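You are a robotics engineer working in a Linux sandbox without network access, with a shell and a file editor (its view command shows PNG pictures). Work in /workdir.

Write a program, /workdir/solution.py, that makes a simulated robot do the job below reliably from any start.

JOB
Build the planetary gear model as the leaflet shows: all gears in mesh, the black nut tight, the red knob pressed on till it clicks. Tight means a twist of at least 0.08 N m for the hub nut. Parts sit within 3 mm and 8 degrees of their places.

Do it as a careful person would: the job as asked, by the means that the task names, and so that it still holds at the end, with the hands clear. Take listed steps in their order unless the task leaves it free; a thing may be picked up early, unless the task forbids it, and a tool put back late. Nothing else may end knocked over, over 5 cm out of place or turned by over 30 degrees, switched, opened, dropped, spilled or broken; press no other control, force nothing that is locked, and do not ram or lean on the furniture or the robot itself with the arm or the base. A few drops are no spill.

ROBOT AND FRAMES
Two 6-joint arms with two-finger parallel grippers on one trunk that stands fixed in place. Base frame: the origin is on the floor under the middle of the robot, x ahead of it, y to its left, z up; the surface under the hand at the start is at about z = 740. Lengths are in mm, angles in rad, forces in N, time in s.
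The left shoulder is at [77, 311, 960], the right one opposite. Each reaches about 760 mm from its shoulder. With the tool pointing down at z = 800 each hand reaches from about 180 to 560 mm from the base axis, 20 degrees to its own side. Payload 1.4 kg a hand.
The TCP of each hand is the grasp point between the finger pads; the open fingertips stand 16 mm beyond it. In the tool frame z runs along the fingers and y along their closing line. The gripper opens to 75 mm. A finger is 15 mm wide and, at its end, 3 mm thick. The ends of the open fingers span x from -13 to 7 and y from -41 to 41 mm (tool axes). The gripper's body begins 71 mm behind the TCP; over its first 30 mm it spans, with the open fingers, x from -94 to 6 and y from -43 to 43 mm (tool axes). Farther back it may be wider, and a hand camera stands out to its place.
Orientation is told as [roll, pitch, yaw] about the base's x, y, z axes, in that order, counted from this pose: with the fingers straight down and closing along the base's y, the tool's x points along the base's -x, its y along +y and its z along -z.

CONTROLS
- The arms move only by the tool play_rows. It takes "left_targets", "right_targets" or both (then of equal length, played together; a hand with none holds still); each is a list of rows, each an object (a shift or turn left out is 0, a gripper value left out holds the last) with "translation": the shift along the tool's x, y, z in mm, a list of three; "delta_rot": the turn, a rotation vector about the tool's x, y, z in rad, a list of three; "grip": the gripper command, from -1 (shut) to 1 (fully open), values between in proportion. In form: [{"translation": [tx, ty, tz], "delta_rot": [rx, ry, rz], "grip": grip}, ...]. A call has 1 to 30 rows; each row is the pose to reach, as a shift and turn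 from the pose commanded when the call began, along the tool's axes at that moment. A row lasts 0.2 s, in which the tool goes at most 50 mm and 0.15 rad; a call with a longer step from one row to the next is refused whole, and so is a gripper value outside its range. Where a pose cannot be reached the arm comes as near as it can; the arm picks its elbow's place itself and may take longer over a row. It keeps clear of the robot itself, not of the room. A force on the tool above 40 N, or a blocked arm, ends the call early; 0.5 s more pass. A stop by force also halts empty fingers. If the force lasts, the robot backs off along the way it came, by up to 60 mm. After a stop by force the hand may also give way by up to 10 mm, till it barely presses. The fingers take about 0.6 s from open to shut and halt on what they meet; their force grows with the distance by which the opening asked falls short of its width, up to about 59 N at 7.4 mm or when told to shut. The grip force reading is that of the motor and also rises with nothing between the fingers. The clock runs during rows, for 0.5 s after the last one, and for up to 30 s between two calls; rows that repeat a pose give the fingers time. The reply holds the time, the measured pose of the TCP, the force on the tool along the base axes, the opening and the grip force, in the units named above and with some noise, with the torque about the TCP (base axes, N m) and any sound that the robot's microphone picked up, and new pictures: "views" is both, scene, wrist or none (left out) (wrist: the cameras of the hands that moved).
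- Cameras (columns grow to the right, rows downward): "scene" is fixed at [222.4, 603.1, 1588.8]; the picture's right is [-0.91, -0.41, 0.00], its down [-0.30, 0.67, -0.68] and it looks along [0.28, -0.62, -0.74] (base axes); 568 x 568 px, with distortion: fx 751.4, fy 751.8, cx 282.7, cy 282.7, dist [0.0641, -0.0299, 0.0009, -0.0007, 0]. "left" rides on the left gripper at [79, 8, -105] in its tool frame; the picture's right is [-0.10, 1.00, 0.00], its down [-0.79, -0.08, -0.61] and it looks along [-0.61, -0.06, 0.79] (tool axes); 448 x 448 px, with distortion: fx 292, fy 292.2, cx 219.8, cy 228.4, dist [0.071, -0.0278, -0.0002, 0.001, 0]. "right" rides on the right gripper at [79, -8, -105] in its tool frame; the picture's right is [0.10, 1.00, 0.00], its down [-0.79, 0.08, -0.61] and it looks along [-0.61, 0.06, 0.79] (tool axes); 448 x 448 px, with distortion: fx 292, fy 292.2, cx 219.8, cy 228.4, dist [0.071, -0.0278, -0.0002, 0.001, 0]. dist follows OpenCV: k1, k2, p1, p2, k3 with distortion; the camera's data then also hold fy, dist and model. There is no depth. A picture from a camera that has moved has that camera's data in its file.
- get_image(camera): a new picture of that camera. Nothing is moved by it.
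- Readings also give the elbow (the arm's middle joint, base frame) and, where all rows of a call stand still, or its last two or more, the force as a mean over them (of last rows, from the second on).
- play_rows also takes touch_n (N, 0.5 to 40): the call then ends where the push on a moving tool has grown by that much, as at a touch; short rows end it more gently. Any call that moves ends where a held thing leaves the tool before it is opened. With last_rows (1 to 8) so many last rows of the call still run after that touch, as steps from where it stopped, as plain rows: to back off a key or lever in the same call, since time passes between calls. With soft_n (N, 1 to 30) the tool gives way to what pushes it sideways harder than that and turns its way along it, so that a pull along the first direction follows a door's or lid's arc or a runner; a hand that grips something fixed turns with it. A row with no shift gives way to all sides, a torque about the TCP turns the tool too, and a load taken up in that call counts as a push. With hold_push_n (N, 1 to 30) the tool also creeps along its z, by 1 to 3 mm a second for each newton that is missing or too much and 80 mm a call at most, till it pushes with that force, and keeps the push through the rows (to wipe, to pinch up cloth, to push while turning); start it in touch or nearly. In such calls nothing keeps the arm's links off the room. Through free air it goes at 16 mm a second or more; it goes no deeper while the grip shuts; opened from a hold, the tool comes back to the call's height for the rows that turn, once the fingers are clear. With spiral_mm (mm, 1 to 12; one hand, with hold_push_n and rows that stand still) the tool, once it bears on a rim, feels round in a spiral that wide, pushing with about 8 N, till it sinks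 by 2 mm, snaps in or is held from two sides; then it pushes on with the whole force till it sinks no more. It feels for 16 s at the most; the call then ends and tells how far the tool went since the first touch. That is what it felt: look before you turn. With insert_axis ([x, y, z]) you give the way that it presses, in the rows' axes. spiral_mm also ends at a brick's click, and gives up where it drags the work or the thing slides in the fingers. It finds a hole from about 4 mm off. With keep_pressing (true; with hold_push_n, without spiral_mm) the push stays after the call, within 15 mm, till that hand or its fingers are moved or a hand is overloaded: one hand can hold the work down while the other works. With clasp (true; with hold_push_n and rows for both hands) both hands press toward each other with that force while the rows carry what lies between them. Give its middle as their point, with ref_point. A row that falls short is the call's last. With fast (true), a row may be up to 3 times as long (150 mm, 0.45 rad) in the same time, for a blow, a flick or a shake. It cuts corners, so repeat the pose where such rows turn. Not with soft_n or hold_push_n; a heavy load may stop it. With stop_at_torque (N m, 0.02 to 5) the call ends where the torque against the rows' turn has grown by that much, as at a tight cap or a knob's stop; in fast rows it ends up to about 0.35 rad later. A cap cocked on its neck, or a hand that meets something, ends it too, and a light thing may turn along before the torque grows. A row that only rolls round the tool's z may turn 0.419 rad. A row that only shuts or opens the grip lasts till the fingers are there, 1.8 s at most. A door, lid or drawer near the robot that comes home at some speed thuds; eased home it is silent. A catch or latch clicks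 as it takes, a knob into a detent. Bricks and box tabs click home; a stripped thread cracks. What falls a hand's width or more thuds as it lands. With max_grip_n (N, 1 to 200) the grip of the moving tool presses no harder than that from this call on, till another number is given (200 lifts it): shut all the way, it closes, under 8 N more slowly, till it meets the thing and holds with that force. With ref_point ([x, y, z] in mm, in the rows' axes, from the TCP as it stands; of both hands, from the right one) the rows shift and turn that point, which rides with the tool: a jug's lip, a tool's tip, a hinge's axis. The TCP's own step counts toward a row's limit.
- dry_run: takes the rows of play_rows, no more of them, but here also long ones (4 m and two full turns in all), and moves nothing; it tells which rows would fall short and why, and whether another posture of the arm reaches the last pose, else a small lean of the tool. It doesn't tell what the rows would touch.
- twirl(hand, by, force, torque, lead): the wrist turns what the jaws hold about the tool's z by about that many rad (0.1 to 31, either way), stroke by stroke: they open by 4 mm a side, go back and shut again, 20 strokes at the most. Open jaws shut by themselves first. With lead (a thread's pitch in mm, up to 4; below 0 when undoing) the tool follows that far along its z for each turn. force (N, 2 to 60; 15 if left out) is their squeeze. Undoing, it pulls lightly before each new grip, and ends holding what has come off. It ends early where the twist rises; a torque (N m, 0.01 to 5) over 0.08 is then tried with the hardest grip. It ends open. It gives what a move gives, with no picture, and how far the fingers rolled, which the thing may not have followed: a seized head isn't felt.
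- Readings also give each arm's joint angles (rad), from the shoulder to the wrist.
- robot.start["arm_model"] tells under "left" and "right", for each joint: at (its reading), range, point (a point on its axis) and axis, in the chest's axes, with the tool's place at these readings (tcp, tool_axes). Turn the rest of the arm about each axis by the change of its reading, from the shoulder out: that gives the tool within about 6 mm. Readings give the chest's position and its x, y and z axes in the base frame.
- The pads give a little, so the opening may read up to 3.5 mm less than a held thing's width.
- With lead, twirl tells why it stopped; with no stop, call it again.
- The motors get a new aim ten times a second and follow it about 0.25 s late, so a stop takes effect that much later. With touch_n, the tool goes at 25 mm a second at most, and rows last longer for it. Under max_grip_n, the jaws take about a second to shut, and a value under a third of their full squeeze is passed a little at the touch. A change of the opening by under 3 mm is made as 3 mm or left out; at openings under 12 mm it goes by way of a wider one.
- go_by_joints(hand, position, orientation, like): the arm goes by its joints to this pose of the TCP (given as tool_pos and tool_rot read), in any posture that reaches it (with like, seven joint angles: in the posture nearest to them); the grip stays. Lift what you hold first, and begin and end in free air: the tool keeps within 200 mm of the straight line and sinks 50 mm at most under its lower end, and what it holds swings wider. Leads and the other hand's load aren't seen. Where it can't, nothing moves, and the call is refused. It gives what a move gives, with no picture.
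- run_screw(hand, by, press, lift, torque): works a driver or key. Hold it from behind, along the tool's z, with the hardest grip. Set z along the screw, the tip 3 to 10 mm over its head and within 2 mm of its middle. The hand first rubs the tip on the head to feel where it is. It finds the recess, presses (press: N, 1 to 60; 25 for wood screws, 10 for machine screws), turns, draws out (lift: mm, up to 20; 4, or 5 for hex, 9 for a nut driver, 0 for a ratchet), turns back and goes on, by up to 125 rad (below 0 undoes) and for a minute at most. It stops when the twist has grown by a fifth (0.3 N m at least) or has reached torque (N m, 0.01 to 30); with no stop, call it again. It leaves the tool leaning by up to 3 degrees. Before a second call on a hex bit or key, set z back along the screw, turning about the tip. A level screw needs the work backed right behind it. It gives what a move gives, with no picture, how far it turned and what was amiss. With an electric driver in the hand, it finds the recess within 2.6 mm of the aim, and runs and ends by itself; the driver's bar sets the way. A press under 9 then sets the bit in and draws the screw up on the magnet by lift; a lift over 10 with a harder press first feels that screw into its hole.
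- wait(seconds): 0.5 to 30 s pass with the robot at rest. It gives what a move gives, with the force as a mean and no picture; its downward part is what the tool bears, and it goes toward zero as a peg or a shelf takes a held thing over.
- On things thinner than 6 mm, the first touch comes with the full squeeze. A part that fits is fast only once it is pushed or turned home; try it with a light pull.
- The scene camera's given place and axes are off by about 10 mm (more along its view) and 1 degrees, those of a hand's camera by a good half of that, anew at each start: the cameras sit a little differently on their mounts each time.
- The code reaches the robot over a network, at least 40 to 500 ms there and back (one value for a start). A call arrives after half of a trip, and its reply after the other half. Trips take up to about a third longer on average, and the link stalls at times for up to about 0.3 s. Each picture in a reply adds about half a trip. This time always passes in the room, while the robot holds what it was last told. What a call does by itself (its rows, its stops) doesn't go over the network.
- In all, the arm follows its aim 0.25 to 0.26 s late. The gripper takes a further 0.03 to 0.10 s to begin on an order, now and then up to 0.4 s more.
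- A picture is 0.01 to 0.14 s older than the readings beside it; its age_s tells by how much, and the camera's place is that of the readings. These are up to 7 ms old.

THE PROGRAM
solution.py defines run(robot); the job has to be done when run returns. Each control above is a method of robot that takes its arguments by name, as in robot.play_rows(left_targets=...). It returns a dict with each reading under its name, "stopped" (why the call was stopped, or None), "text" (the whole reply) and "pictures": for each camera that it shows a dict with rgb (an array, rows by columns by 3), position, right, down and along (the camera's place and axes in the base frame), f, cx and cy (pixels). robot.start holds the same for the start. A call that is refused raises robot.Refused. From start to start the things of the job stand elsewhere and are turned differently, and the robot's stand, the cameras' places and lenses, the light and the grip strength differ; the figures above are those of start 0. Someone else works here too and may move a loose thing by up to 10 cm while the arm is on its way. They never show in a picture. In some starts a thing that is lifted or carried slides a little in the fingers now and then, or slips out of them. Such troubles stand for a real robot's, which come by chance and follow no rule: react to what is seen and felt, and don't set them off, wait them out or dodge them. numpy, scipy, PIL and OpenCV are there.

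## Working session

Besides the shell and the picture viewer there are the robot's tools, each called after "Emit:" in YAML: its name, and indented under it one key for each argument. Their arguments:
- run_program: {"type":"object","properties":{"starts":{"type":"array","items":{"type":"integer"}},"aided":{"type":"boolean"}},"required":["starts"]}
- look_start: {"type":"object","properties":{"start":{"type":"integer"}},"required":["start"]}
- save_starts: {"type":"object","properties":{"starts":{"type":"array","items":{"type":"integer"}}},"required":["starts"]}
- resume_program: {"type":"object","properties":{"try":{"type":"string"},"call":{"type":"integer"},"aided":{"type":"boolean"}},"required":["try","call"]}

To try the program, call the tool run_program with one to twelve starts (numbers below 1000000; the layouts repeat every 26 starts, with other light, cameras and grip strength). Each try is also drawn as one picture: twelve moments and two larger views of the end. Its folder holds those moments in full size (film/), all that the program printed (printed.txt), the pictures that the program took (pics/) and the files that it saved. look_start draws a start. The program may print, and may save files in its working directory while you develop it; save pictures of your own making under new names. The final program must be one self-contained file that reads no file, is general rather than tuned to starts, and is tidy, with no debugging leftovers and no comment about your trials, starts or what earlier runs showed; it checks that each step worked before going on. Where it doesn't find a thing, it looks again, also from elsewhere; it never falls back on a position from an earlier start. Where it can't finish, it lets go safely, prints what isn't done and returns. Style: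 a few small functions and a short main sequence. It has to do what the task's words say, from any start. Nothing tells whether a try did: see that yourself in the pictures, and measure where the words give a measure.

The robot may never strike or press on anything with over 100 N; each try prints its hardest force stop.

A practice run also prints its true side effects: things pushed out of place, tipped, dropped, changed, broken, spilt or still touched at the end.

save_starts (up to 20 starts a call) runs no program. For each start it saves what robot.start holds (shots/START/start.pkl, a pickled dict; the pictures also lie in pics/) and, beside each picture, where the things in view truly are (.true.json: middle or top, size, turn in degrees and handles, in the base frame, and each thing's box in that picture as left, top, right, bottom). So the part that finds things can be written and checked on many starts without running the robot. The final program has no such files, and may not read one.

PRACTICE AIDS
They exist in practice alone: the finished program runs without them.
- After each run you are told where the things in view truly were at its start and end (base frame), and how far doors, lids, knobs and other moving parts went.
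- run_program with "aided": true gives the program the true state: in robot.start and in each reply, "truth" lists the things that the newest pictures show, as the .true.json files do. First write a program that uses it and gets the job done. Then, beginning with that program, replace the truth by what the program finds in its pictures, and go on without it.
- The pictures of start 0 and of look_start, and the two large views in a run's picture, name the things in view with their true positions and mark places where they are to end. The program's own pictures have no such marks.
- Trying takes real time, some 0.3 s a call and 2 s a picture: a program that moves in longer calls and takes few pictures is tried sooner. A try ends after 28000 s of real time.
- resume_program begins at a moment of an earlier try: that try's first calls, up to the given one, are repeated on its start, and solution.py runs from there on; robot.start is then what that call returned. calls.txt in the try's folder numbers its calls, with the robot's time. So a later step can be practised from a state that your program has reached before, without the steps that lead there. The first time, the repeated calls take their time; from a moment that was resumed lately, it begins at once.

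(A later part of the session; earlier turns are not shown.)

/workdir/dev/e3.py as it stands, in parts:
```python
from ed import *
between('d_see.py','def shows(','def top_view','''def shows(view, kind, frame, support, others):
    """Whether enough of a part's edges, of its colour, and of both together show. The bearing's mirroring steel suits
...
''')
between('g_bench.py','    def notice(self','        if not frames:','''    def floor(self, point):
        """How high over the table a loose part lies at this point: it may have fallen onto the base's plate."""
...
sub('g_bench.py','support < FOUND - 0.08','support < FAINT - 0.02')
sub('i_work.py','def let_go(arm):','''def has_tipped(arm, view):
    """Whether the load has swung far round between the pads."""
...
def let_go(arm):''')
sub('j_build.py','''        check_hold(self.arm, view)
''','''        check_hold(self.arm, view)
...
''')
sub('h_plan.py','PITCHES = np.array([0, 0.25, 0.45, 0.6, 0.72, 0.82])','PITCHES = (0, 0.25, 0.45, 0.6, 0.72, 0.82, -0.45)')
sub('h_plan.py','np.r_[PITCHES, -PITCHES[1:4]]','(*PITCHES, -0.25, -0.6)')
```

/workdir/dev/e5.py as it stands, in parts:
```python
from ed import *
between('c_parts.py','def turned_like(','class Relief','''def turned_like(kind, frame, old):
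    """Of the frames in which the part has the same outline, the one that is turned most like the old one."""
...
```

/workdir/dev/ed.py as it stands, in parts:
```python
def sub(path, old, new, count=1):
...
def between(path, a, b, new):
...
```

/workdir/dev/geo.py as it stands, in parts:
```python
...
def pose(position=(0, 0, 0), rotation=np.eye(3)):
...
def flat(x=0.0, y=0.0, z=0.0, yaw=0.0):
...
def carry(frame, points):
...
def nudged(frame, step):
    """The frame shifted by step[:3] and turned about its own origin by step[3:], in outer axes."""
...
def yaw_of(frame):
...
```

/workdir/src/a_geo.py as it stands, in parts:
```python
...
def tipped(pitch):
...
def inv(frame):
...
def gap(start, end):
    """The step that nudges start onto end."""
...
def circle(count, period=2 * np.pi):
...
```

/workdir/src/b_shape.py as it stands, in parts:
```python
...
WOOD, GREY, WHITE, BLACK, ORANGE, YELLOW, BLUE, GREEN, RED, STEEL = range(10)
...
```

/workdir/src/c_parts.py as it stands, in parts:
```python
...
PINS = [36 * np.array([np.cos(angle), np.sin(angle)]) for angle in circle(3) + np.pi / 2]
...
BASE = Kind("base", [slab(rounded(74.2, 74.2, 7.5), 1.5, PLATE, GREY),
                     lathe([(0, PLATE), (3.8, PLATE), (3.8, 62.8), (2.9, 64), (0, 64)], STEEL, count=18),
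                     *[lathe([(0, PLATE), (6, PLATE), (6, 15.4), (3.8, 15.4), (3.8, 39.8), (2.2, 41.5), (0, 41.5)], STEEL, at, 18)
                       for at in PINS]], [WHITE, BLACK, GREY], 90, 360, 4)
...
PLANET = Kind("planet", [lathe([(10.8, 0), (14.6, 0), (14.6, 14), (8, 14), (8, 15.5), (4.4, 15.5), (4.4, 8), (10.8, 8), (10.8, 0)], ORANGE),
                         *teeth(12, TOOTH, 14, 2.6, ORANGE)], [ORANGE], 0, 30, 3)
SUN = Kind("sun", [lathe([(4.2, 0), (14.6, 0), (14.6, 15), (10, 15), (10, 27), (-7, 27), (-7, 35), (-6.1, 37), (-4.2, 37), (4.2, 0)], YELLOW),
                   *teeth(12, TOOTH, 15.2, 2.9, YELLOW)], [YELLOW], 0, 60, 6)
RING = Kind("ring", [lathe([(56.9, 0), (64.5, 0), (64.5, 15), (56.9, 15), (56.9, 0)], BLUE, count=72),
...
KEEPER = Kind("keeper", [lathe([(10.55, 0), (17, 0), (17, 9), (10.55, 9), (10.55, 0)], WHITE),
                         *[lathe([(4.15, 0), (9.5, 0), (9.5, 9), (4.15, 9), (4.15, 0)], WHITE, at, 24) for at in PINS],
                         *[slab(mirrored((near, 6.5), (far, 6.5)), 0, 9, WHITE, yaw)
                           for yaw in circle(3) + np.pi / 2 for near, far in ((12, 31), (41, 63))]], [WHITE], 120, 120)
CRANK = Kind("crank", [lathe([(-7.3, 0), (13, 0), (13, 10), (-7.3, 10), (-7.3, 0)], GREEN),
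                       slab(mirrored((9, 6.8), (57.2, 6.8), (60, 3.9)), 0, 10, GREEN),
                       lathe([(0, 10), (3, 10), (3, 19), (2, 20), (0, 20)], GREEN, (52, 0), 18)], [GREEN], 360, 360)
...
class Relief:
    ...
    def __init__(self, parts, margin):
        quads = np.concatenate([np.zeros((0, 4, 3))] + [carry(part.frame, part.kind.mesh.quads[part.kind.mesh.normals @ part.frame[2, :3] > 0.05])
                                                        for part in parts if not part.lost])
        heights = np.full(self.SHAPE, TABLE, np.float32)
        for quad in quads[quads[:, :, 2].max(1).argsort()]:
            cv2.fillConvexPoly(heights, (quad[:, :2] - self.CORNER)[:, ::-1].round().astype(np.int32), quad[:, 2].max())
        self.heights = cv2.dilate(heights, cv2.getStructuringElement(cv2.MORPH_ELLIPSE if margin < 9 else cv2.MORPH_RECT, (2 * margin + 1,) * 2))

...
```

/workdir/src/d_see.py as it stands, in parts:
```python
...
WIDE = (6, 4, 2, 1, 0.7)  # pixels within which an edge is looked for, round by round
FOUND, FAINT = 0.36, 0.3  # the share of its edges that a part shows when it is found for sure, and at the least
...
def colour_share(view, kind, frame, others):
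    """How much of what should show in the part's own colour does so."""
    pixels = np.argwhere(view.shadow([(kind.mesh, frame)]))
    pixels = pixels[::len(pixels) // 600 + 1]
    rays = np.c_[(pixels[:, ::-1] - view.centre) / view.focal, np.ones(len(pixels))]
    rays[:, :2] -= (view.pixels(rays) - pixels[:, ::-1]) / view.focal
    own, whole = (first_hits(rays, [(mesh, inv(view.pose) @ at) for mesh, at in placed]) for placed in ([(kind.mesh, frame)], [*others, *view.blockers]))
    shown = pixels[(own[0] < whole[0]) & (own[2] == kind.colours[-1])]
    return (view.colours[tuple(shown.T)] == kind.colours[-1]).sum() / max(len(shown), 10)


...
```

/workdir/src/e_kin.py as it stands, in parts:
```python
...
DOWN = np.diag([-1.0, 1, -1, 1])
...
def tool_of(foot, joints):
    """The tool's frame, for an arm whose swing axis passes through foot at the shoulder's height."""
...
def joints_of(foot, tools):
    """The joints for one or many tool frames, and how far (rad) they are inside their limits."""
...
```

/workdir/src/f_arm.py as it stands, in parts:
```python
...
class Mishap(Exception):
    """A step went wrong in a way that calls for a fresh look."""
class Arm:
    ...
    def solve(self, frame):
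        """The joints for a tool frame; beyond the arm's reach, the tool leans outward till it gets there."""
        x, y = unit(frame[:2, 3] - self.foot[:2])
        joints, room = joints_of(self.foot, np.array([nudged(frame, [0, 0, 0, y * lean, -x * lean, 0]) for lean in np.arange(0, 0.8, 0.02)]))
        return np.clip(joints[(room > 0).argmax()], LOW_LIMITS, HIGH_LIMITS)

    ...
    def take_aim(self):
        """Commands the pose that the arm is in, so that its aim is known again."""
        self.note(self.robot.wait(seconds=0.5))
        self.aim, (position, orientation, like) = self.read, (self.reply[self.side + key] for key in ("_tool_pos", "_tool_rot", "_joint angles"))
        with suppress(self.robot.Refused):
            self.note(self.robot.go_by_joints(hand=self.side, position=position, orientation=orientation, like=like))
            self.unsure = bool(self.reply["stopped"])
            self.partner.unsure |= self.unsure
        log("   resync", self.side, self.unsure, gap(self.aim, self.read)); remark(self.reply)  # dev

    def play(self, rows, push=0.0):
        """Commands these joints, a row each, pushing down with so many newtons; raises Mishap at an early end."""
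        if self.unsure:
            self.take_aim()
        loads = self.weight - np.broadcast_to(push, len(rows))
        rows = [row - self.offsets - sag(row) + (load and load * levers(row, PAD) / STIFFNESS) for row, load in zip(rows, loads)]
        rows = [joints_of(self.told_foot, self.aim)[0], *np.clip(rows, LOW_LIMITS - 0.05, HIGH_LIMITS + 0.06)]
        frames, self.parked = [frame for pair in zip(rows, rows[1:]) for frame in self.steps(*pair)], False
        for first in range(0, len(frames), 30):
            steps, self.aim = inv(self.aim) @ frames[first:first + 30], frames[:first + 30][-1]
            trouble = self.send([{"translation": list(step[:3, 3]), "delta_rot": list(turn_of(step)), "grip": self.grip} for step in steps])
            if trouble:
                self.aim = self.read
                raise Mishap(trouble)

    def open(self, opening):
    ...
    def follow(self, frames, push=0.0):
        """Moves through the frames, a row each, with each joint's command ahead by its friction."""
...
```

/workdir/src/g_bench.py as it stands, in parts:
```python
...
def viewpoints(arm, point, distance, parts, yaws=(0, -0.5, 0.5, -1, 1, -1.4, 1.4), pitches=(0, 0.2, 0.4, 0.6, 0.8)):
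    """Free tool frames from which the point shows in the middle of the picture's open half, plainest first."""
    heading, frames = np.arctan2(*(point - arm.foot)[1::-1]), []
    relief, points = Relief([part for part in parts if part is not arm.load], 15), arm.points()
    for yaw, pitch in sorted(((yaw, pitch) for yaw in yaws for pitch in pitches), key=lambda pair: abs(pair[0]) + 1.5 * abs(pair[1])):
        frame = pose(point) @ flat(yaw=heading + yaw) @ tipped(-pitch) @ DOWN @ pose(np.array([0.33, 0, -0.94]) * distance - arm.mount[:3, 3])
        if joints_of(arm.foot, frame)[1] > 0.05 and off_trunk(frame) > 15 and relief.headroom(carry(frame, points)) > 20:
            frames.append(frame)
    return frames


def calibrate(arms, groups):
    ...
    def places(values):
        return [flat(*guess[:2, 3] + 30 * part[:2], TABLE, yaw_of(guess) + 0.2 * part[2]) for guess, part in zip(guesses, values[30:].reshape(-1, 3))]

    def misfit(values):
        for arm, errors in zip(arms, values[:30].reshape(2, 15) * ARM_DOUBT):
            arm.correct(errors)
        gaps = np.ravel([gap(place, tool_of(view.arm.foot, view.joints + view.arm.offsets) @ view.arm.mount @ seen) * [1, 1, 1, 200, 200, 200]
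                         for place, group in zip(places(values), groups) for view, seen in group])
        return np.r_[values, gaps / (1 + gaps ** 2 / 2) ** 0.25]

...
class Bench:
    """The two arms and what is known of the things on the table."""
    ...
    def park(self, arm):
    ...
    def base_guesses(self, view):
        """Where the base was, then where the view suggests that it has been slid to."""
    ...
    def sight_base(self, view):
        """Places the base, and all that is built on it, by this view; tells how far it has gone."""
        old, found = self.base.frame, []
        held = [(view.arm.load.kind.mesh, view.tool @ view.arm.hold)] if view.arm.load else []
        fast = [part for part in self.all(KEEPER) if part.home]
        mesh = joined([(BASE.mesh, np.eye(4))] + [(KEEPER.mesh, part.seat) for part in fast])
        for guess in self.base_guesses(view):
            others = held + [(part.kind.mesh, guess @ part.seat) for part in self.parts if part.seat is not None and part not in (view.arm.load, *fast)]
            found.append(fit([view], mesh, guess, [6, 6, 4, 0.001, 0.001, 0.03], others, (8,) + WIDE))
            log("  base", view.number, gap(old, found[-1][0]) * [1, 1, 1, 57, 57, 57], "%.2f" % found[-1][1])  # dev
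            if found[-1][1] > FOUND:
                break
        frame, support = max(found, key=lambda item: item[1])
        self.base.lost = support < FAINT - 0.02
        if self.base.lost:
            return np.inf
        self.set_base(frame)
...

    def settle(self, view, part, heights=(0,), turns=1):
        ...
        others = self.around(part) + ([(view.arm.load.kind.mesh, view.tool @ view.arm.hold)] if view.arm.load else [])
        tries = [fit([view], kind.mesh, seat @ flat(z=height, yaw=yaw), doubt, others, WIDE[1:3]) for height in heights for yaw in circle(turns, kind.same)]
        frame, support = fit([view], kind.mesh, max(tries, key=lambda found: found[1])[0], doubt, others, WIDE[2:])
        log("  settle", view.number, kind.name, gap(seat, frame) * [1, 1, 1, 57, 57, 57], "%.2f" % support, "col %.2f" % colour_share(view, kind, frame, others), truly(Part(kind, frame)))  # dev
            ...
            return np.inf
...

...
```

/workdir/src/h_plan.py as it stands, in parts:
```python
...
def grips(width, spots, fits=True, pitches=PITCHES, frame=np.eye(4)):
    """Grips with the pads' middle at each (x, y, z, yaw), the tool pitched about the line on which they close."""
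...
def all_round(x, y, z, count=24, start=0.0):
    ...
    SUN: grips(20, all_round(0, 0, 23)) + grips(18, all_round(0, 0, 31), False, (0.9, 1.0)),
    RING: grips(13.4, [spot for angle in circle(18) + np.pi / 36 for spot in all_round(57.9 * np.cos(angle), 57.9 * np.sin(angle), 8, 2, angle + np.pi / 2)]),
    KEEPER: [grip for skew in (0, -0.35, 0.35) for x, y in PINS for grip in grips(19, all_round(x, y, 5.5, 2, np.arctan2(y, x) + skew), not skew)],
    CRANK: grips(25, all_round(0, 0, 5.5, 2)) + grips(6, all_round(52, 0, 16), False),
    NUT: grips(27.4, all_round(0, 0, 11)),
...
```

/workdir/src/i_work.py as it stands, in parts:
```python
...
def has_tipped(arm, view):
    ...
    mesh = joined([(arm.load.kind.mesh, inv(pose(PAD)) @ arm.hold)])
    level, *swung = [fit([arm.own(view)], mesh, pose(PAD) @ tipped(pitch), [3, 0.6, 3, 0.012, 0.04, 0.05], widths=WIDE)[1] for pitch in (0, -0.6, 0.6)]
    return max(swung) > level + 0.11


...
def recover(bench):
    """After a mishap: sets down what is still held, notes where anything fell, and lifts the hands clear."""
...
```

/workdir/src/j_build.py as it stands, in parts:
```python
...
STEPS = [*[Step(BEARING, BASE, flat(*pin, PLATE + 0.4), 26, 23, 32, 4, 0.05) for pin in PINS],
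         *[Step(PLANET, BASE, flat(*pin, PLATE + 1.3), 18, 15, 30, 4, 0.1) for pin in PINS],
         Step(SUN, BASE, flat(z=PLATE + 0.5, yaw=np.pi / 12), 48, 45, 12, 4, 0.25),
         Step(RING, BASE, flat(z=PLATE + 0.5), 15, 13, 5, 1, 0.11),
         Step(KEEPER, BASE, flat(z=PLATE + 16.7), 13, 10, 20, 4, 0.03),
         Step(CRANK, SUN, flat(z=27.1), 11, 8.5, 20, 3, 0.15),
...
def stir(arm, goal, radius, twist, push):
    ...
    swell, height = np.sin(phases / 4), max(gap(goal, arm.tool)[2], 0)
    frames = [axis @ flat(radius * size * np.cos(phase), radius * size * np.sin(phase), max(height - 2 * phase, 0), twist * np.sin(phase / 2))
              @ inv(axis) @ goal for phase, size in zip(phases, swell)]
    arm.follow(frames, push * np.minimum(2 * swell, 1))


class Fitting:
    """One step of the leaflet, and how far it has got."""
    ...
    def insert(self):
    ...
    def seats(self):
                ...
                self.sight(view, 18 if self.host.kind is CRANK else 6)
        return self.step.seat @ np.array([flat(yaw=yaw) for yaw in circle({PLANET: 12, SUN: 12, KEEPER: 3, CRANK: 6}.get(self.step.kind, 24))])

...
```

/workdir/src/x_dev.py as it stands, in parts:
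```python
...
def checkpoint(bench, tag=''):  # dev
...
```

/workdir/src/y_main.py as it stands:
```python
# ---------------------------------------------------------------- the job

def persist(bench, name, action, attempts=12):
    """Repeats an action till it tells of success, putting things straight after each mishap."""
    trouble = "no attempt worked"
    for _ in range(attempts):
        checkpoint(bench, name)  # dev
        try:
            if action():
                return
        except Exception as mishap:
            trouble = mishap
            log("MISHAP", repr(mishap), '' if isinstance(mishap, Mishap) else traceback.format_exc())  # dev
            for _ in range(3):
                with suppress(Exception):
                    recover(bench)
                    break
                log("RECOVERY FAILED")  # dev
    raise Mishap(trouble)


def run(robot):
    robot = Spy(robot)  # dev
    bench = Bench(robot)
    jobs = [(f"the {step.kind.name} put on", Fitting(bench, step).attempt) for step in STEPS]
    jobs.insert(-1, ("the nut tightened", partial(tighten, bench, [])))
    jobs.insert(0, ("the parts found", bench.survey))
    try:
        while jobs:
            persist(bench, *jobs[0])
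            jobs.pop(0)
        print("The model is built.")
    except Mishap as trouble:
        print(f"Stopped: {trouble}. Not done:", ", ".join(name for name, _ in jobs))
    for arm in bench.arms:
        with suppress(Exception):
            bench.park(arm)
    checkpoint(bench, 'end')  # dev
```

```bash
cd /workdir/dev; cp -r ../src ../dev/src_bak_034; python - <<'E'
from ed import *
sub('c_parts.py','''(10, 27), (-7, 27), (-7, 35), (-6.1, 37), (-4.2, 37), (4.2, 0)], YELLOW),''','''(10, 27),
                          (-7, 27), (-7, 35), (-6.1, 37), (-4.2, 37), (4.2, 0)], YELLOW),''')
between('c_parts.py','        quads = np.concatenate([np.zeros((0, 4, 3))]','        heights = np.full','''        tops = [carry(part.frame, part.kind.mesh.quads[part.kind.mesh.normals @ part.frame[2, :3] > 0.05])
                for part in parts if not part.lost]
        quads = np.concatenate([np.zeros((0, 4, 3)), *tops])
''')
sub('c_parts.py','''        self.heights = cv2.dilate(heights, cv2.getStructuringElement(cv2.MORPH_ELLIPSE if margin < 9 else cv2.MORPH_RECT, (2 * margin + 1,) * 2))''',
'''        brush = cv2.getStructuringElement(cv2.MORPH_ELLIPSE if margin < 9 else cv2.MORPH_RECT, (2 * margin + 1,) * 2)
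        self.heights = cv2.dilate(heights, brush)''')
sub('d_see.py','''for mesh, at in placed]) for placed in ([(kind''','''for mesh, at in placed])
                  for placed in ([(kind''')
sub('f_arm.py','''        joints, room = joints_of(self.foot, np.array([nudged(frame, [0, 0, 0, y * lean, -x * lean, 0]) for lean in np.arange(0, 0.8, 0.02)]))''',
'''        leaning = [nudged(frame, [0, 0, 0, y * lean, -x * lean, 0]) for lean in np.arange(0, 0.8, 0.02)]
        joints, room = joints_of(self.foot, np.array(leaning))''')
sub('f_arm.py','''        self.aim, (position, orientation, like) = self.read, (self.reply[self.side + key] for key in ("_tool_pos", "_tool_rot", "_joint angles"))''',
'''        self.aim = self.read
        position, orientation, like = (self.reply[self.side + key] for key in ("_tool_pos", "_tool_rot", "_joint angles"))''')
sub('g_bench.py','''    for yaw, pitch in sorted(((yaw, pitch) for yaw in yaws for pitch in pitches), key=lambda pair: abs(pair[0]) + 1.5 * abs(pair[1])):
        frame = pose(point) @ flat(yaw=heading + yaw) @ tipped(-pitch) @ DOWN @ pose(np.array([0.33, 0, -0.94]) * distance - arm.mount[:3, 3])''',
'''    back = pose(np.array([0.33, 0, -0.94]) * distance - arm.mount[:3, 3])
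    for yaw, pitch in sorted(product(yaws, pitches), key=lambda pair: abs(pair[0]) + 1.5 * abs(pair[1])):
        frame = pose(point) @ flat(yaw=heading + yaw) @ tipped(-pitch) @ DOWN @ back''')
sub('g_bench.py','''yaw_of(guess) + 0.2 * part[2]) for guess, part in zip(''','''yaw_of(guess) + 0.2 * part[2])
                for guess, part in zip(''')
sub('g_bench.py','''        gaps = np.ravel([gap(place, tool_of(view.arm.foot, view.joints + view.arm.offsets) @ view.arm.mount @ seen) * [1, 1, 1, 200, 200, 200]
                         for place, group in zip(places(values), groups) for view, seen in group])
''','''        gaps = [gap(place, tool_of(view.arm.foot, view.joints + view.arm.offsets) @ view.arm.mount @ seen)
                for place, group in zip(places(values), groups) for view, seen in group]
        gaps = np.ravel(np.multiply(gaps, [1, 1, 1, 200, 200, 200]))
''')
sub('g_bench.py','''        for guess in self.base_guesses(view):
            others = held + [(part.kind.mesh, guess @ part.seat) for part in self.parts if part.seat is not None and part not in (view.arm.load, *fast)]''',
'''        riders = [part for part in self.parts if part.seat is not None and part not in (view.arm.load, *fast)]
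        for guess in self.base_guesses(view):
            others = held + [(part.kind.mesh, guess @ part.seat) for part in riders]''')
sub('g_bench.py','''doubt, others, WIDE[1:3]) for height in heights''','''doubt, others, WIDE[1:3])
                 for height in heights''')
sub('g_bench.py','support < FAINT - 0.02','support < FAINT')
sub('h_plan.py','''np.pi / 36 for spot in all_round(''','''np.pi / 36
                       for spot in all_round(''')
sub('h_plan.py','''for x, y in PINS for grip in grips(19''','''for x, y in PINS
             for grip in grips(19''')
sub('i_work.py','''widths=WIDE)[1] for pitch in (0, -0.6, 0.6)]''','''widths=WIDE)[1]
                     for pitch in (0, -0.6, 0.6)]''')
between('j_build.py','    frames = [axis @ flat(radius * size','    arm.follow(frames, push','''    moves = [flat(radius * size * np.cos(phase), radius * size * np.sin(phase), max(height - 2 * phase, 0), twist * np.sin(phase / 2))
             for phase, size in zip(phases, swell)]
''')
sub('j_build.py','    arm.follow(frames, push * np','    arm.follow(axis @ moves @ inv(axis) @ goal, push * np')
sub('j_build.py','''        return self.step.seat @ np.array([flat(yaw=yaw) for yaw in circle({PLANET: 12, SUN: 12, KEEPER: 3, CRANK: 6}.get(self.step.kind, 24))])''',
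'''        turns = {PLANET: 12, SUN: 12, KEEPER: 3, CRANK: 6}.get(self.step.kind, 24)
        return self.step.seat @ np.array([flat(yaw=yaw) for yaw in circle(turns)])''')
open('/workdir/src/y_main.py','w').write('''# ---------------------------------------------------------------- the job

def persist(bench, action):
    """Repeats an action till it tells of success, putting things straight after each mishap."""
    trouble = "no attempt worked"
    for _ in range(12):
        checkpoint(bench, getattr(getattr(action, '__self__', 0), 'step', [BASE])[0].name)  # dev
        try:
            if action():
                return
        except Exception as mishap:
            trouble = mishap
            print(f"Setback: {mishap}")
            log("MISHAP", repr(mishap), '' if isinstance(mishap, Mishap) else traceback.format_exc())  # dev
            for _ in range(3):
                with suppress(Exception):
                    recover(bench)
                    break
                log("RECOVERY FAILED")  # dev
    raise Mishap(trouble)


def run(robot):
    robot = Spy(robot)  # dev
    bench = Bench(robot)
    jobs = [(f"the {step.kind.name} put on", Fitting(bench, step).attempt) for step in STEPS]
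    jobs.insert(-1, ("the nut tightened", partial(tighten, bench, [])))
    jobs.insert(0, ("the parts found", bench.survey))
    try:
        while jobs:
            persist(bench, jobs[0][1])
            jobs.pop(0)
        print("The model is built.")
    except Mishap as trouble:
        print(f"Stopped: {trouble}. Not done:", ", ".join(name for name, _ in jobs))
    for arm in bench.arms:
        with suppress(Exception):
            bench.park(arm)
    checkpoint(bench, 'end')  # dev
''')
E
./build.sh
```

```text
1758 ../solution.py
```

Emit:
run_program:
  starts: [75,76,77,78,79,81,82,83,84,85,86,87]
  aided: true

```text
start 75: the program ran to its end; ended at 1451 s after 778 calls; force stops 0; side effects: none; picture: runs/034_start75/film.png
truly, at the start (base frame, mm): gear base middle [525.0, -2.0, 772.0], turned -94.0 degrees; ball bearing middle [460.0, 212.0, 755.0], turned -90.0 degrees; planet gear middle [641.0, 289.0, 748.0], turned 125.0 degrees; ball bearing middle [460.0, 160.0, 755.0], turned -90.0 degrees; planet gear middle [688.0, 0.0, 748.0], turned -124.0 degrees; ball bearing middle [460.0, 108.0, 755.0], turned -90.0 degrees; planet gear middle [335.0, 113.0, 748.0], turned -63.0 degrees; sun gear middle [501.0, 326.0, 758.0], turned 127.0 degrees; ring gear middle [576.0, -231.0, 747.0], turned 62.0 degrees; three-armed keeper middle [598.0, 174.0, 744.0], turned 92.0 degrees; crank arm middle [333.0, -104.0, 750.0], turned 157.0 degrees; hub nut middle [442.0, -151.0, 747.0], turned 145.0 degrees; crank knob middle [420.0, -95.0, 749.0], turned 94.0 degrees
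truly, at the end (base frame, mm): gear base middle [368.0, 456.0, 772.0], turned -31.0 degrees; planet gear middle [386.0, 487.0, 763.0], turned 160.0 degrees; planet gear middle [386.0, 425.0, 763.0], turned -138.0 degrees; planet gear middle [332.0, 457.0, 763.0], turned -17.0 degrees; sun gear middle [368.0, 456.0, 772.0], turned 166.0 degrees; ring gear middle [369.0, 456.0, 761.0], turned -147.0 degrees; three-armed keeper middle [355.0, 457.0, 775.0], turned 90.0 degrees; crank arm middle [351.0, 439.0, 790.0], turned -134.0 degrees; hub nut middle [368.0, 456.0, 799.0], turned -81.0 degrees; crank knob middle [331.0, 418.0, 802.0], turned -60.0 degrees
Setback: the ring isn't where it was
The model is built.

start 76: the program ran to its end; ended at 1929 s after 827 calls; force stops 0; side effects: none; picture: runs/034_start76/film.png
truly, at the start (base frame, mm): gear base middle [569.0, -79.0, 772.0], turned -79.0 degrees; ball bearing middle [460.0, 212.0, 755.0], turned -90.0 degrees; planet gear middle [326.0, 76.0, 748.0], turned -79.0 degrees; ball bearing middle [460.0, 160.0, 755.0], turned -90.0 degrees; planet gear middle [427.0, -119.0, 748.0], turned 48.0 degrees; ball bearing middle [460.0, 108.0, 755.0], turned -90.0 degrees; planet gear middle [500.0, 277.0, 748.0], turned 69.0 degrees; sun gear middle [580.0, 67.0, 758.0], turned -3.0 degrees; ring gear middle [586.0, -350.0, 747.0], turned -62.0 degrees; three-armed keeper middle [647.0, 221.0, 744.0], turned 50.0 degrees; crank arm middle [355.0, -156.0, 750.0], turned 90.0 degrees; hub nut middle [446.0, -4.0, 747.0], turned 155.0 degrees; crank knob middle [468.0, -342.0, 749.0], turned -108.0 degrees
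truly, at the end (base frame, mm): gear base middle [366.0, -474.0, 772.0], turned -151.0 degrees; planet gear middle [384.0, -443.0, 763.0], turned -107.0 degrees; planet gear middle [383.0, -505.0, 763.0], turned -16.0 degrees; planet gear middle [330.0, -473.0, 763.0], turned -164.0 degrees; sun gear middle [365.0, -473.0, 772.0], turned -137.0 degrees; ring gear middle [366.0, -474.0, 761.0], turned -46.0 degrees; three-armed keeper middle [372.0, -485.0, 775.0], turned -151.0 degrees; crank arm middle [388.0, -481.0, 790.0], turned -17.0 degrees; hub nut middle [366.0, -474.0, 799.0], turned 108.0 degrees; crank knob middle [416.0, -489.0, 802.0], turned -76.0 degrees
Setback: the fingers missed the knob
The model is built.

start 77: the program ran to its end; ended at 1865 s after 791 calls; force stops 0; side effects: none; picture: runs/034_start77/film.png
truly, at the start (base frame, mm): gear base middle [581.0, -114.0, 772.0], turned -84.0 degrees; ball bearing middle [460.0, 112.0, 755.0], turned -90.0 degrees; planet gear middle [609.0, 31.0, 748.0], turned 54.0 degrees; ball bearing middle [460.0, 60.0, 755.0], turned -90.0 degrees; planet gear middle [344.0, -28.0, 748.0], turned 151.0 degrees; ball bearing middle [460.0, 8.0, 755.0], turned -90.0 degrees; planet gear middle [669.0, -273.0, 748.0], turned 158.0 degrees; sun gear middle [473.0, -254.0, 758.0], turned -158.0 degrees; ring gear middle [651.0, -479.0, 747.0], turned 10.0 degrees; three-armed keeper middle [567.0, 167.0, 744.0], turned 82.0 degrees; crank arm middle [564.0, -360.0, 750.0], turned 9.0 degrees; hub nut middle [285.0, -218.0, 747.0], turned 156.0 degrees; crank knob middle [445.0, -190.0, 749.0], turned -29.0 degrees
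truly, at the end (base frame, mm): gear base middle [370.0, -455.0, 772.0], turned -121.0 degrees; planet gear middle [338.0, -473.0, 763.0], turned -107.0 degrees; planet gear middle [371.0, -419.0, 763.0], turned 162.0 degrees; planet gear middle [401.0, -474.0, 763.0], turned 103.0 degrees; sun gear middle [370.0, -455.0, 772.0], turned 165.0 degrees; ring gear middle [371.0, -455.0, 761.0], turned 73.0 degrees; three-armed keeper middle [370.0, -443.0, 775.0], turned -1.0 degrees; crank arm middle [393.0, -461.0, 790.0], turned -13.0 degrees; hub nut middle [370.0, -455.0, 799.0], turned 65.0 degrees; crank knob middle [421.0, -467.0, 802.0], turned -102.0 degrees
Setback: stopped in row 5 (right hand): the held thing left the tool; the commanded pose is now the measured one
The model is built.

start 78: the program ran to its end; ended at 1636 s after 828 calls; force stops 0; side effects: none; picture: runs/034_start78/film.png
truly, at the start (base frame, mm): gear base middle [521.0, -78.0, 772.0], turned 89.0 degrees; ball bearing middle [460.0, 162.0, 755.0], turned -90.0 degrees; planet gear middle [659.0, -18.0, 748.0], turned -6.0 degrees; ball bearing middle [460.0, 110.0, 755.0], turned -90.0 degrees; planet gear middle [393.0, 223.0, 748.0], turned -34.0 degrees; ball bearing middle [460.0, 58.0, 755.0], turned -90.0 degrees; planet gear middle [543.0, 252.0, 748.0], turned 46.0 degrees; sun gear middle [646.0, 237.0, 758.0], turned 27.0 degrees; ring gear middle [529.0, -305.0, 747.0], turned -88.0 degrees; three-armed keeper middle [571.0, 97.0, 744.0], turned 71.0 degrees; crank arm middle [283.0, -109.0, 750.0], turned 23.0 degrees; hub nut middle [353.0, -162.0, 747.0], turned 11.0 degrees; crank knob middle [333.0, -370.0, 749.0], turned -165.0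 degrees
truly, at the end (base frame, mm): gear base middle [439.0, -500.0, 772.0], turned 141.0 degrees; planet gear middle [416.0, -528.0, 763.0], turned -173.0 degrees; planet gear middle [475.0, -505.0, 763.0], turned -172.0 degrees; planet gear middle [425.0, -466.0, 763.0], turned -24.0 degrees; sun gear middle [439.0, -500.0, 772.0], turned -116.0 degrees; ring gear middle [439.0, -500.0, 761.0], turned -143.0 degrees; three-armed keeper middle [434.0, -488.0, 775.0], turned 21.0 degrees; crank arm middle [452.0, -520.0, 790.0], turned -56.0 degrees; hub nut middle [439.0, -500.0, 799.0], turned -41.0 degrees; crank knob middle [469.0, -544.0, 802.0], turned -146.0 degrees
The model is built.

start 79: the program ran to its end; ended at 1559 s after 833 calls; force stops 0; side effects: none; picture: runs/034_start79/film.png
truly, at the start (base frame, mm): gear base middle [354.0, -185.0, 772.0], turned -160.0 degrees; ball bearing middle [460.0, 112.0, 755.0], turned -90.0 degrees; planet gear middle [630.0, -82.0, 748.0], turned 90.0 degrees; ball bearing middle [460.0, 60.0, 755.0], turned -90.0 degrees; planet gear middle [559.0, 204.0, 748.0], turned -173.0 degrees; ball bearing middle [460.0, 8.0, 755.0], turned -90.0 degrees; planet gear middle [369.0, 7.0, 748.0], turned -162.0 degrees; sun gear middle [363.0, 162.0, 758.0], turned 169.0 degrees; ring gear middle [587.0, -298.0, 747.0], turned 30.0 degrees; three-armed keeper middle [601.0, 50.0, 744.0], turned 107.0 degrees; crank arm middle [712.0, -482.0, 750.0], turned 15.0 degrees; hub nut middle [625.0, -170.0, 747.0], turned 130.0 degrees; crank knob middle [528.0, -121.0, 749.0], turned 139.0 degrees
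truly, at the end (base frame, mm): gear base middle [353.0, -185.0, 772.0], turned -160.0 degrees; planet gear middle [317.0, -179.0, 763.0], turned 3.0 degrees; planet gear middle [365.0, -219.0, 763.0], turned 122.0 degrees; sun gear middle [353.0, -185.0, 772.0], turned 127.0 degrees; ring gear middle [354.0, -185.0, 761.0], turned -16.0 degrees; three-armed keeper middle [340.0, -183.0, 775.0], turned 79.0 degrees; crank arm middle [376.0, -182.0, 790.0], turned 7.0 degrees; hub nut middle [353.0, -185.0, 799.0], turned 121.0 degrees; crank knob middle [405.0, -179.0, 802.0], turned 96.0 degrees
The model is built.

start 81: the program ran to its end; ended at 1572 s after 715 calls; force stops 0; side effects: none; picture: runs/034_start81/film.png
truly, at the start (base frame, mm): gear base middle [327.0, 45.0, 772.0], turned 162.0 degrees; ball bearing middle [466.0, 299.0, 752.0], turned -85.0 degrees; planet gear middle [563.0, 365.0, 748.0], turned -8.0 degrees; ball bearing middle [460.0, 260.0, 755.0], turned -90.0 degrees; planet gear middle [632.0, 412.0, 748.0], turned 4.0 degrees; ball bearing middle [460.0, 208.0, 755.0], turned -90.0 degrees; planet gear middle [621.0, -34.0, 748.0], turned 80.0 degrees; sun gear middle [623.0, 125.0, 758.0], turned -141.0 degrees; ring gear middle [613.0, -176.0, 747.0], turned 17.0 degrees; three-armed keeper middle [551.0, 241.0, 744.0], turned 87.0 degrees; crank arm middle [534.0, 27.0, 750.0], turned 146.0 degrees; hub nut middle [400.0, -107.0, 747.0], turned 124.0 degrees; crank knob middle [370.0, -220.0, 749.0], turned -80.0 degrees
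truly, at the end (base frame, mm): gear base middle [328.0, 44.0, 772.0], turned 162.0 degrees; planet gear middle [364.0, 52.0, 763.0], turned -155.0 degrees; planet gear middle [304.0, 71.0, 763.0], turned -65.0 degrees; planet gear middle [317.0, 10.0, 763.0], turned 116.0 degrees; sun gear middle [328.0, 44.0, 772.0], turned -122.0 degrees; ring gear middle [328.0, 44.0, 761.0], turned 117.0 degrees; three-armed keeper middle [320.0, 54.0, 775.0], turned 42.0 degrees; crank arm middle [339.0, 23.0, 790.0], turned -63.0 degrees; hub nut middle [328.0, 44.0, 799.0], turned 165.0 degrees; crank knob middle [352.0, -3.0, 802.0], turned -80.0 degrees
The model is built.

start 82: the program ran to its end; ended at 1403 s after 743 calls; force stops 0; side effects: none; picture: runs/034_start82/film.png
truly, at the start (base frame, mm): gear base middle [562.0, -8.0, 772.0], turned 146.0 degrees; ball bearing middle [460.0, 262.0, 755.0], turned -90.0 degrees; planet gear middle [357.0, 170.0, 748.0], turned -108.0 degrees; ball bearing middle [460.0, 210.0, 755.0], turned -90.0 degrees; planet gear middle [331.0, 267.0, 748.0], turned -103.0 degrees; ball bearing middle [460.0, 158.0, 755.0], turned -90.0 degrees; planet gear middle [407.0, 11.0, 748.0], turned -66.0 degrees; sun gear middle [507.0, 316.0, 758.0], turned -112.0 degrees; ring gear middle [448.0, -363.0, 747.0], turned -157.0 degrees; three-armed keeper middle [638.0, 257.0, 744.0], turned 90.0 degrees; crank arm middle [331.0, -108.0, 750.0], turned 126.0 degrees; hub nut middle [573.0, -232.0, 747.0], turned -178.0 degrees; crank knob middle [531.0, -187.0, 749.0], turned 102.0 degrees
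truly, at the end (base frame, mm): gear base middle [369.0, 453.0, 772.0], turned -149.0 degrees; planet gear middle [387.0, 484.0, 763.0], turned -49.0 degrees; planet gear middle [388.0, 422.0, 763.0], turned -139.0 degrees; planet gear middle [333.0, 452.0, 763.0], turned -20.0 degrees; sun gear middle [369.0, 453.0, 772.0], turned -69.0 degrees; ring gear middle [369.0, 453.0, 761.0], turned -26.0 degrees; three-armed keeper middle [356.0, 453.0, 775.0], turned 91.0 degrees; crank arm middle [346.0, 457.0, 791.0], turned 171.0 degrees; hub nut middle [369.0, 453.0, 799.0], turned 49.0 degrees; crank knob middle [317.0, 462.0, 804.0], turned -40.0 degrees
The model is built.

start 83: the program ran to its end; ended at 1454 s after 773 calls; force stops 0; side effects: none; picture: runs/034_start83/film.png
truly, at the start (base frame, mm): gear base middle [388.0, -272.0, 772.0], turned 85.0 degrees; ball bearing middle [460.0, 162.0, 755.0], turned -90.0 degrees; planet gear middle [366.0, 120.0, 748.0], turned -129.0 degrees; ball bearing middle [460.0, 110.0, 755.0], turned -90.0 degrees; planet gear middle [411.0, 230.0, 748.0], turned -111.0 degrees; ball bearing middle [460.0, 58.0, 755.0], turned -90.0 degrees; planet gear middle [390.0, -134.0, 748.0], turned -164.0 degrees; sun gear middle [284.0, 87.0, 758.0], turned 94.0 degrees; ring gear middle [708.0, -388.0, 747.0], turned 29.0 degrees; three-armed keeper middle [612.0, 133.0, 744.0], turned 105.0 degrees; crank arm middle [535.0, -126.0, 750.0], turned 179.0 degrees; hub nut middle [440.0, -386.0, 747.0], turned -98.0 degrees; crank knob middle [555.0, -172.0, 749.0], turned -110.0 degrees
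truly, at the end (base frame, mm): gear base middle [388.0, -273.0, 772.0], turned 83.0 degrees; planet gear middle [401.0, -306.0, 763.0], turned -143.0 degrees; planet gear middle [409.0, -244.0, 763.0], turned -141.0 degrees; planet gear middle [352.0, -269.0, 763.0], turned -174.0 degrees; sun gear middle [388.0, -273.0, 772.0], turned 38.0 degrees; ring gear middle [388.0, -273.0, 761.0], turned 18.0 degrees; three-armed keeper middle [375.0, -271.0, 775.0], turned 83.0 degrees; crank arm middle [366.0, -264.0, 791.0], turned 159.0 degrees; hub nut middle [388.0, -273.0, 799.0], turned -75.0 degrees; crank knob middle [339.0, -253.0, 803.0], turned -66.0 degrees
The model is built.

start 84: the program ran to its end; ended at 1560 s after 771 calls; force stops 0; side effects: none; picture: runs/034_start84/film.png
truly, at the start (base frame, mm): gear base middle [635.0, 28.0, 772.0], turned 0.0 degrees; ball bearing middle [515.0, 248.0, 752.0], turned -90.0 degrees; planet gear middle [683.0, 175.0, 748.0], turned -73.0 degrees; ball bearing middle [510.0, 210.0, 755.0], turned -90.0 degrees; planet gear middle [566.0, 270.0, 748.0], turned -92.0 degrees; ball bearing middle [510.0, 158.0, 755.0], turned -90.0 degrees; planet gear middle [410.0, -3.0, 748.0], turned 54.0 degrees; sun gear middle [384.0, 95.0, 758.0], turned -4.0 degrees; ring gear middle [627.0, -191.0, 747.0], turned -165.0 degrees; three-armed keeper middle [691.0, 280.0, 744.0], turned 91.0 degrees; crank arm middle [461.0, -198.0, 750.0], turned -149.0 degrees; hub nut middle [473.0, 3.0, 747.0], turned -32.0 degrees; crank knob middle [585.0, -334.0, 749.0], turned -163.0 degrees
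truly, at the end (base frame, mm): gear base middle [370.0, 479.0, 772.0], turned 59.0 degrees; planet gear middle [369.0, 443.0, 763.0], turned -77.0 degrees; planet gear middle [339.0, 498.0, 763.0], turned -76.0 degrees; planet gear middle [401.0, 496.0, 763.0], turned 131.0 degrees; sun gear middle [370.0, 480.0, 772.0], turned 45.0 degrees; ring gear middle [370.0, 478.0, 761.0], turned 3.0 degrees; three-armed keeper middle [359.0, 486.0, 775.0], turned 59.0 degrees; crank arm middle [386.0, 497.0, 790.0], turned 46.0 degrees; hub nut middle [370.0, 479.0, 799.0], turned -50.0 degrees; crank knob middle [407.0, 518.0, 802.0], turned -59.0 degrees
Setback: stopped in row 8 (left hand): the held thing left the tool; the commanded pose is now the measured one
Setback: stopped in row 4 (left hand): the held thing left the tool; the commanded pose is now the measured one
The model is built.

start 85: the program ran to its end; ended at 1397 s after 749 calls; force stops 0; side effects: none; picture: runs/034_start85/film.png
truly, at the start (base frame, mm): gear base middle [629.0, 42.0, 772.0], turned -79.0 degrees; ball bearing middle [460.0, 312.0, 755.0], turned -90.0 degrees; planet gear middle [605.0, 414.0, 748.0], turned -142.0 degrees; ball bearing middle [460.0, 260.0, 755.0], turned -90.0 degrees; planet gear middle [341.0, 80.0, 748.0], turned 36.0 degrees; ball bearing middle [460.0, 208.0, 755.0], turned -90.0 degrees; planet gear middle [574.0, 178.0, 748.0], turned -83.0 degrees; sun gear middle [447.0, 100.0, 758.0], turned -31.0 degrees; ring gear middle [639.0, -178.0, 747.0], turned -94.0 degrees; three-armed keeper middle [560.0, 292.0, 744.0], turned 61.0 degrees; crank arm middle [467.0, -209.0, 750.0], turned 153.0 degrees; hub nut middle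 [472.0, -96.0, 747.0], turned -174.0 degrees; crank knob middle [376.0, -89.0, 749.0], turned 131.0 degrees
truly, at the end (base frame, mm): gear base middle [409.0, 477.0, 772.0], turned -35.0 degrees; planet gear middle [429.0, 506.0, 763.0], turned -109.0 degrees; planet gear middle [423.0, 444.0, 763.0], turned 12.0 degrees; planet gear middle [373.0, 480.0, 763.0], turned -168.0 degrees; sun gear middle [409.0, 478.0, 772.0], turned 38.0 degrees; ring gear middle [409.0, 477.0, 761.0], turned 40.0 degrees; three-armed keeper middle [416.0, 488.0, 775.0], turned -35.0 degrees; crank arm middle [389.0, 464.0, 790.0], turned -144.0 degrees; hub nut middle [409.0, 477.0, 799.0], turned -42.0 degrees; crank knob middle [366.0, 447.0, 802.0], turned -56.0 degrees
The model is built.

start 86: the program ran to its end; ended at 1558 s after 806 calls; force stops 0; side effects: none; picture: runs/034_start86/film.png
truly, at the start (base frame, mm): gear base middle [529.0, -158.0, 772.0], turned -18.0 degrees; ball bearing middle [460.0, 112.0, 755.0], turned -90.0 degrees; planet gear middle [386.0, 59.0, 748.0], turned 172.0 degrees; ball bearing middle [460.0, 60.0, 755.0], turned -90.0 degrees; planet gear middle [502.0, 239.0, 748.0], turned 125.0 degrees; ball bearing middle [460.0, 8.0, 755.0], turned -90.0 degrees; planet gear middle [685.0, -23.0, 748.0], turned 74.0 degrees; sun gear middle [365.0, -68.0, 758.0], turned 110.0 degrees; ring gear middle [587.0, -361.0, 747.0], turned -1.0 degrees; three-armed keeper middle [560.0, 109.0, 744.0], turned 75.0 degrees; crank arm middle [377.0, -229.0, 750.0], turned -40.0 degrees; hub nut middle [451.0, -290.0, 747.0], turned -155.0 degrees; crank knob middle [417.0, -438.0, 749.0], turned 122.0 degrees
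truly, at the end (base frame, mm): gear base middle [329.0, 201.0, 772.0], turned 31.0 degrees; planet gear middle [311.0, 232.0, 763.0], turned -75.0 degrees; planet gear middle [311.0, 170.0, 763.0], turned 43.0 degrees; planet gear middle [365.0, 201.0, 763.0], turned 134.0 degrees; sun gear middle [329.0, 201.0, 772.0], turned 106.0 degrees; ring gear middle [329.0, 201.0, 761.0], turned 116.0 degrees; three-armed keeper middle [323.0, 190.0, 775.0], turned 151.0 degrees; crank arm middle [352.0, 195.0, 791.0], turned -14.0 degrees; hub nut middle [329.0, 201.0, 799.0], turned -80.0 degrees; crank knob middle [380.0, 187.0, 803.0], turned -104.0 degrees
The model is built.

start 87: the program ran to its end; ended at 1948 s after 967 calls; force stops 0; side effects: none; picture: runs/034_start87/film.png
truly, at the start (base frame, mm): gear base middle [607.0, -52.0, 772.0], turned -13.0 degrees; ball bearing middle [460.0, 162.0, 755.0], turned -90.0 degrees; planet gear middle [353.0, 239.0, 748.0], turned -137.0 degrees; ball bearing middle [460.0, 110.0, 755.0], turned -90.0 degrees; planet gear middle [424.0, -11.0, 748.0], turned -24.0 degrees; ball bearing middle [460.0, 58.0, 755.0], turned -90.0 degrees; planet gear middle [453.0, -225.0, 748.0], turned 61.0 degrees; sun gear middle [292.0, 20.0, 758.0], turned 48.0 degrees; ring gear middle [578.0, -320.0, 747.0], turned -71.0 degrees; three-armed keeper middle [660.0, 161.0, 744.0], turned 84.0 degrees; crank arm middle [616.0, -194.0, 750.0], turned 1.0 degrees; hub nut middle [422.0, -127.0, 747.0], turned 164.0 degrees; crank knob middle [421.0, -347.0, 749.0], turned 88.0 degrees
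truly, at the end (base frame, mm): gear base middle [349.0, -497.0, 772.0], turned -91.0 degrees; planet gear middle [331.0, -528.0, 763.0], turned 44.0 degrees; planet gear middle [332.0, -465.0, 763.0], turned -136.0 degrees; planet gear middle [385.0, -498.0, 763.0], turned 14.0 degrees; sun gear middle [349.0, -497.0, 772.0], turned -45.0 degrees; ring gear middle [349.0, -498.0, 761.0], turned -166.0 degrees; three-armed keeper middle [343.0, -485.0, 775.0], turned 29.0 degrees; crank arm middle [366.0, -513.0, 790.0], turned -45.0 degrees; hub nut middle [349.0, -497.0, 799.0], turned 102.0 degrees; crank knob middle [387.0, -534.0, 802.0], turned 60.0 degrees
Setback: the crank doesn't go on
Setback: the crank doesn't go on
The model is built.
```

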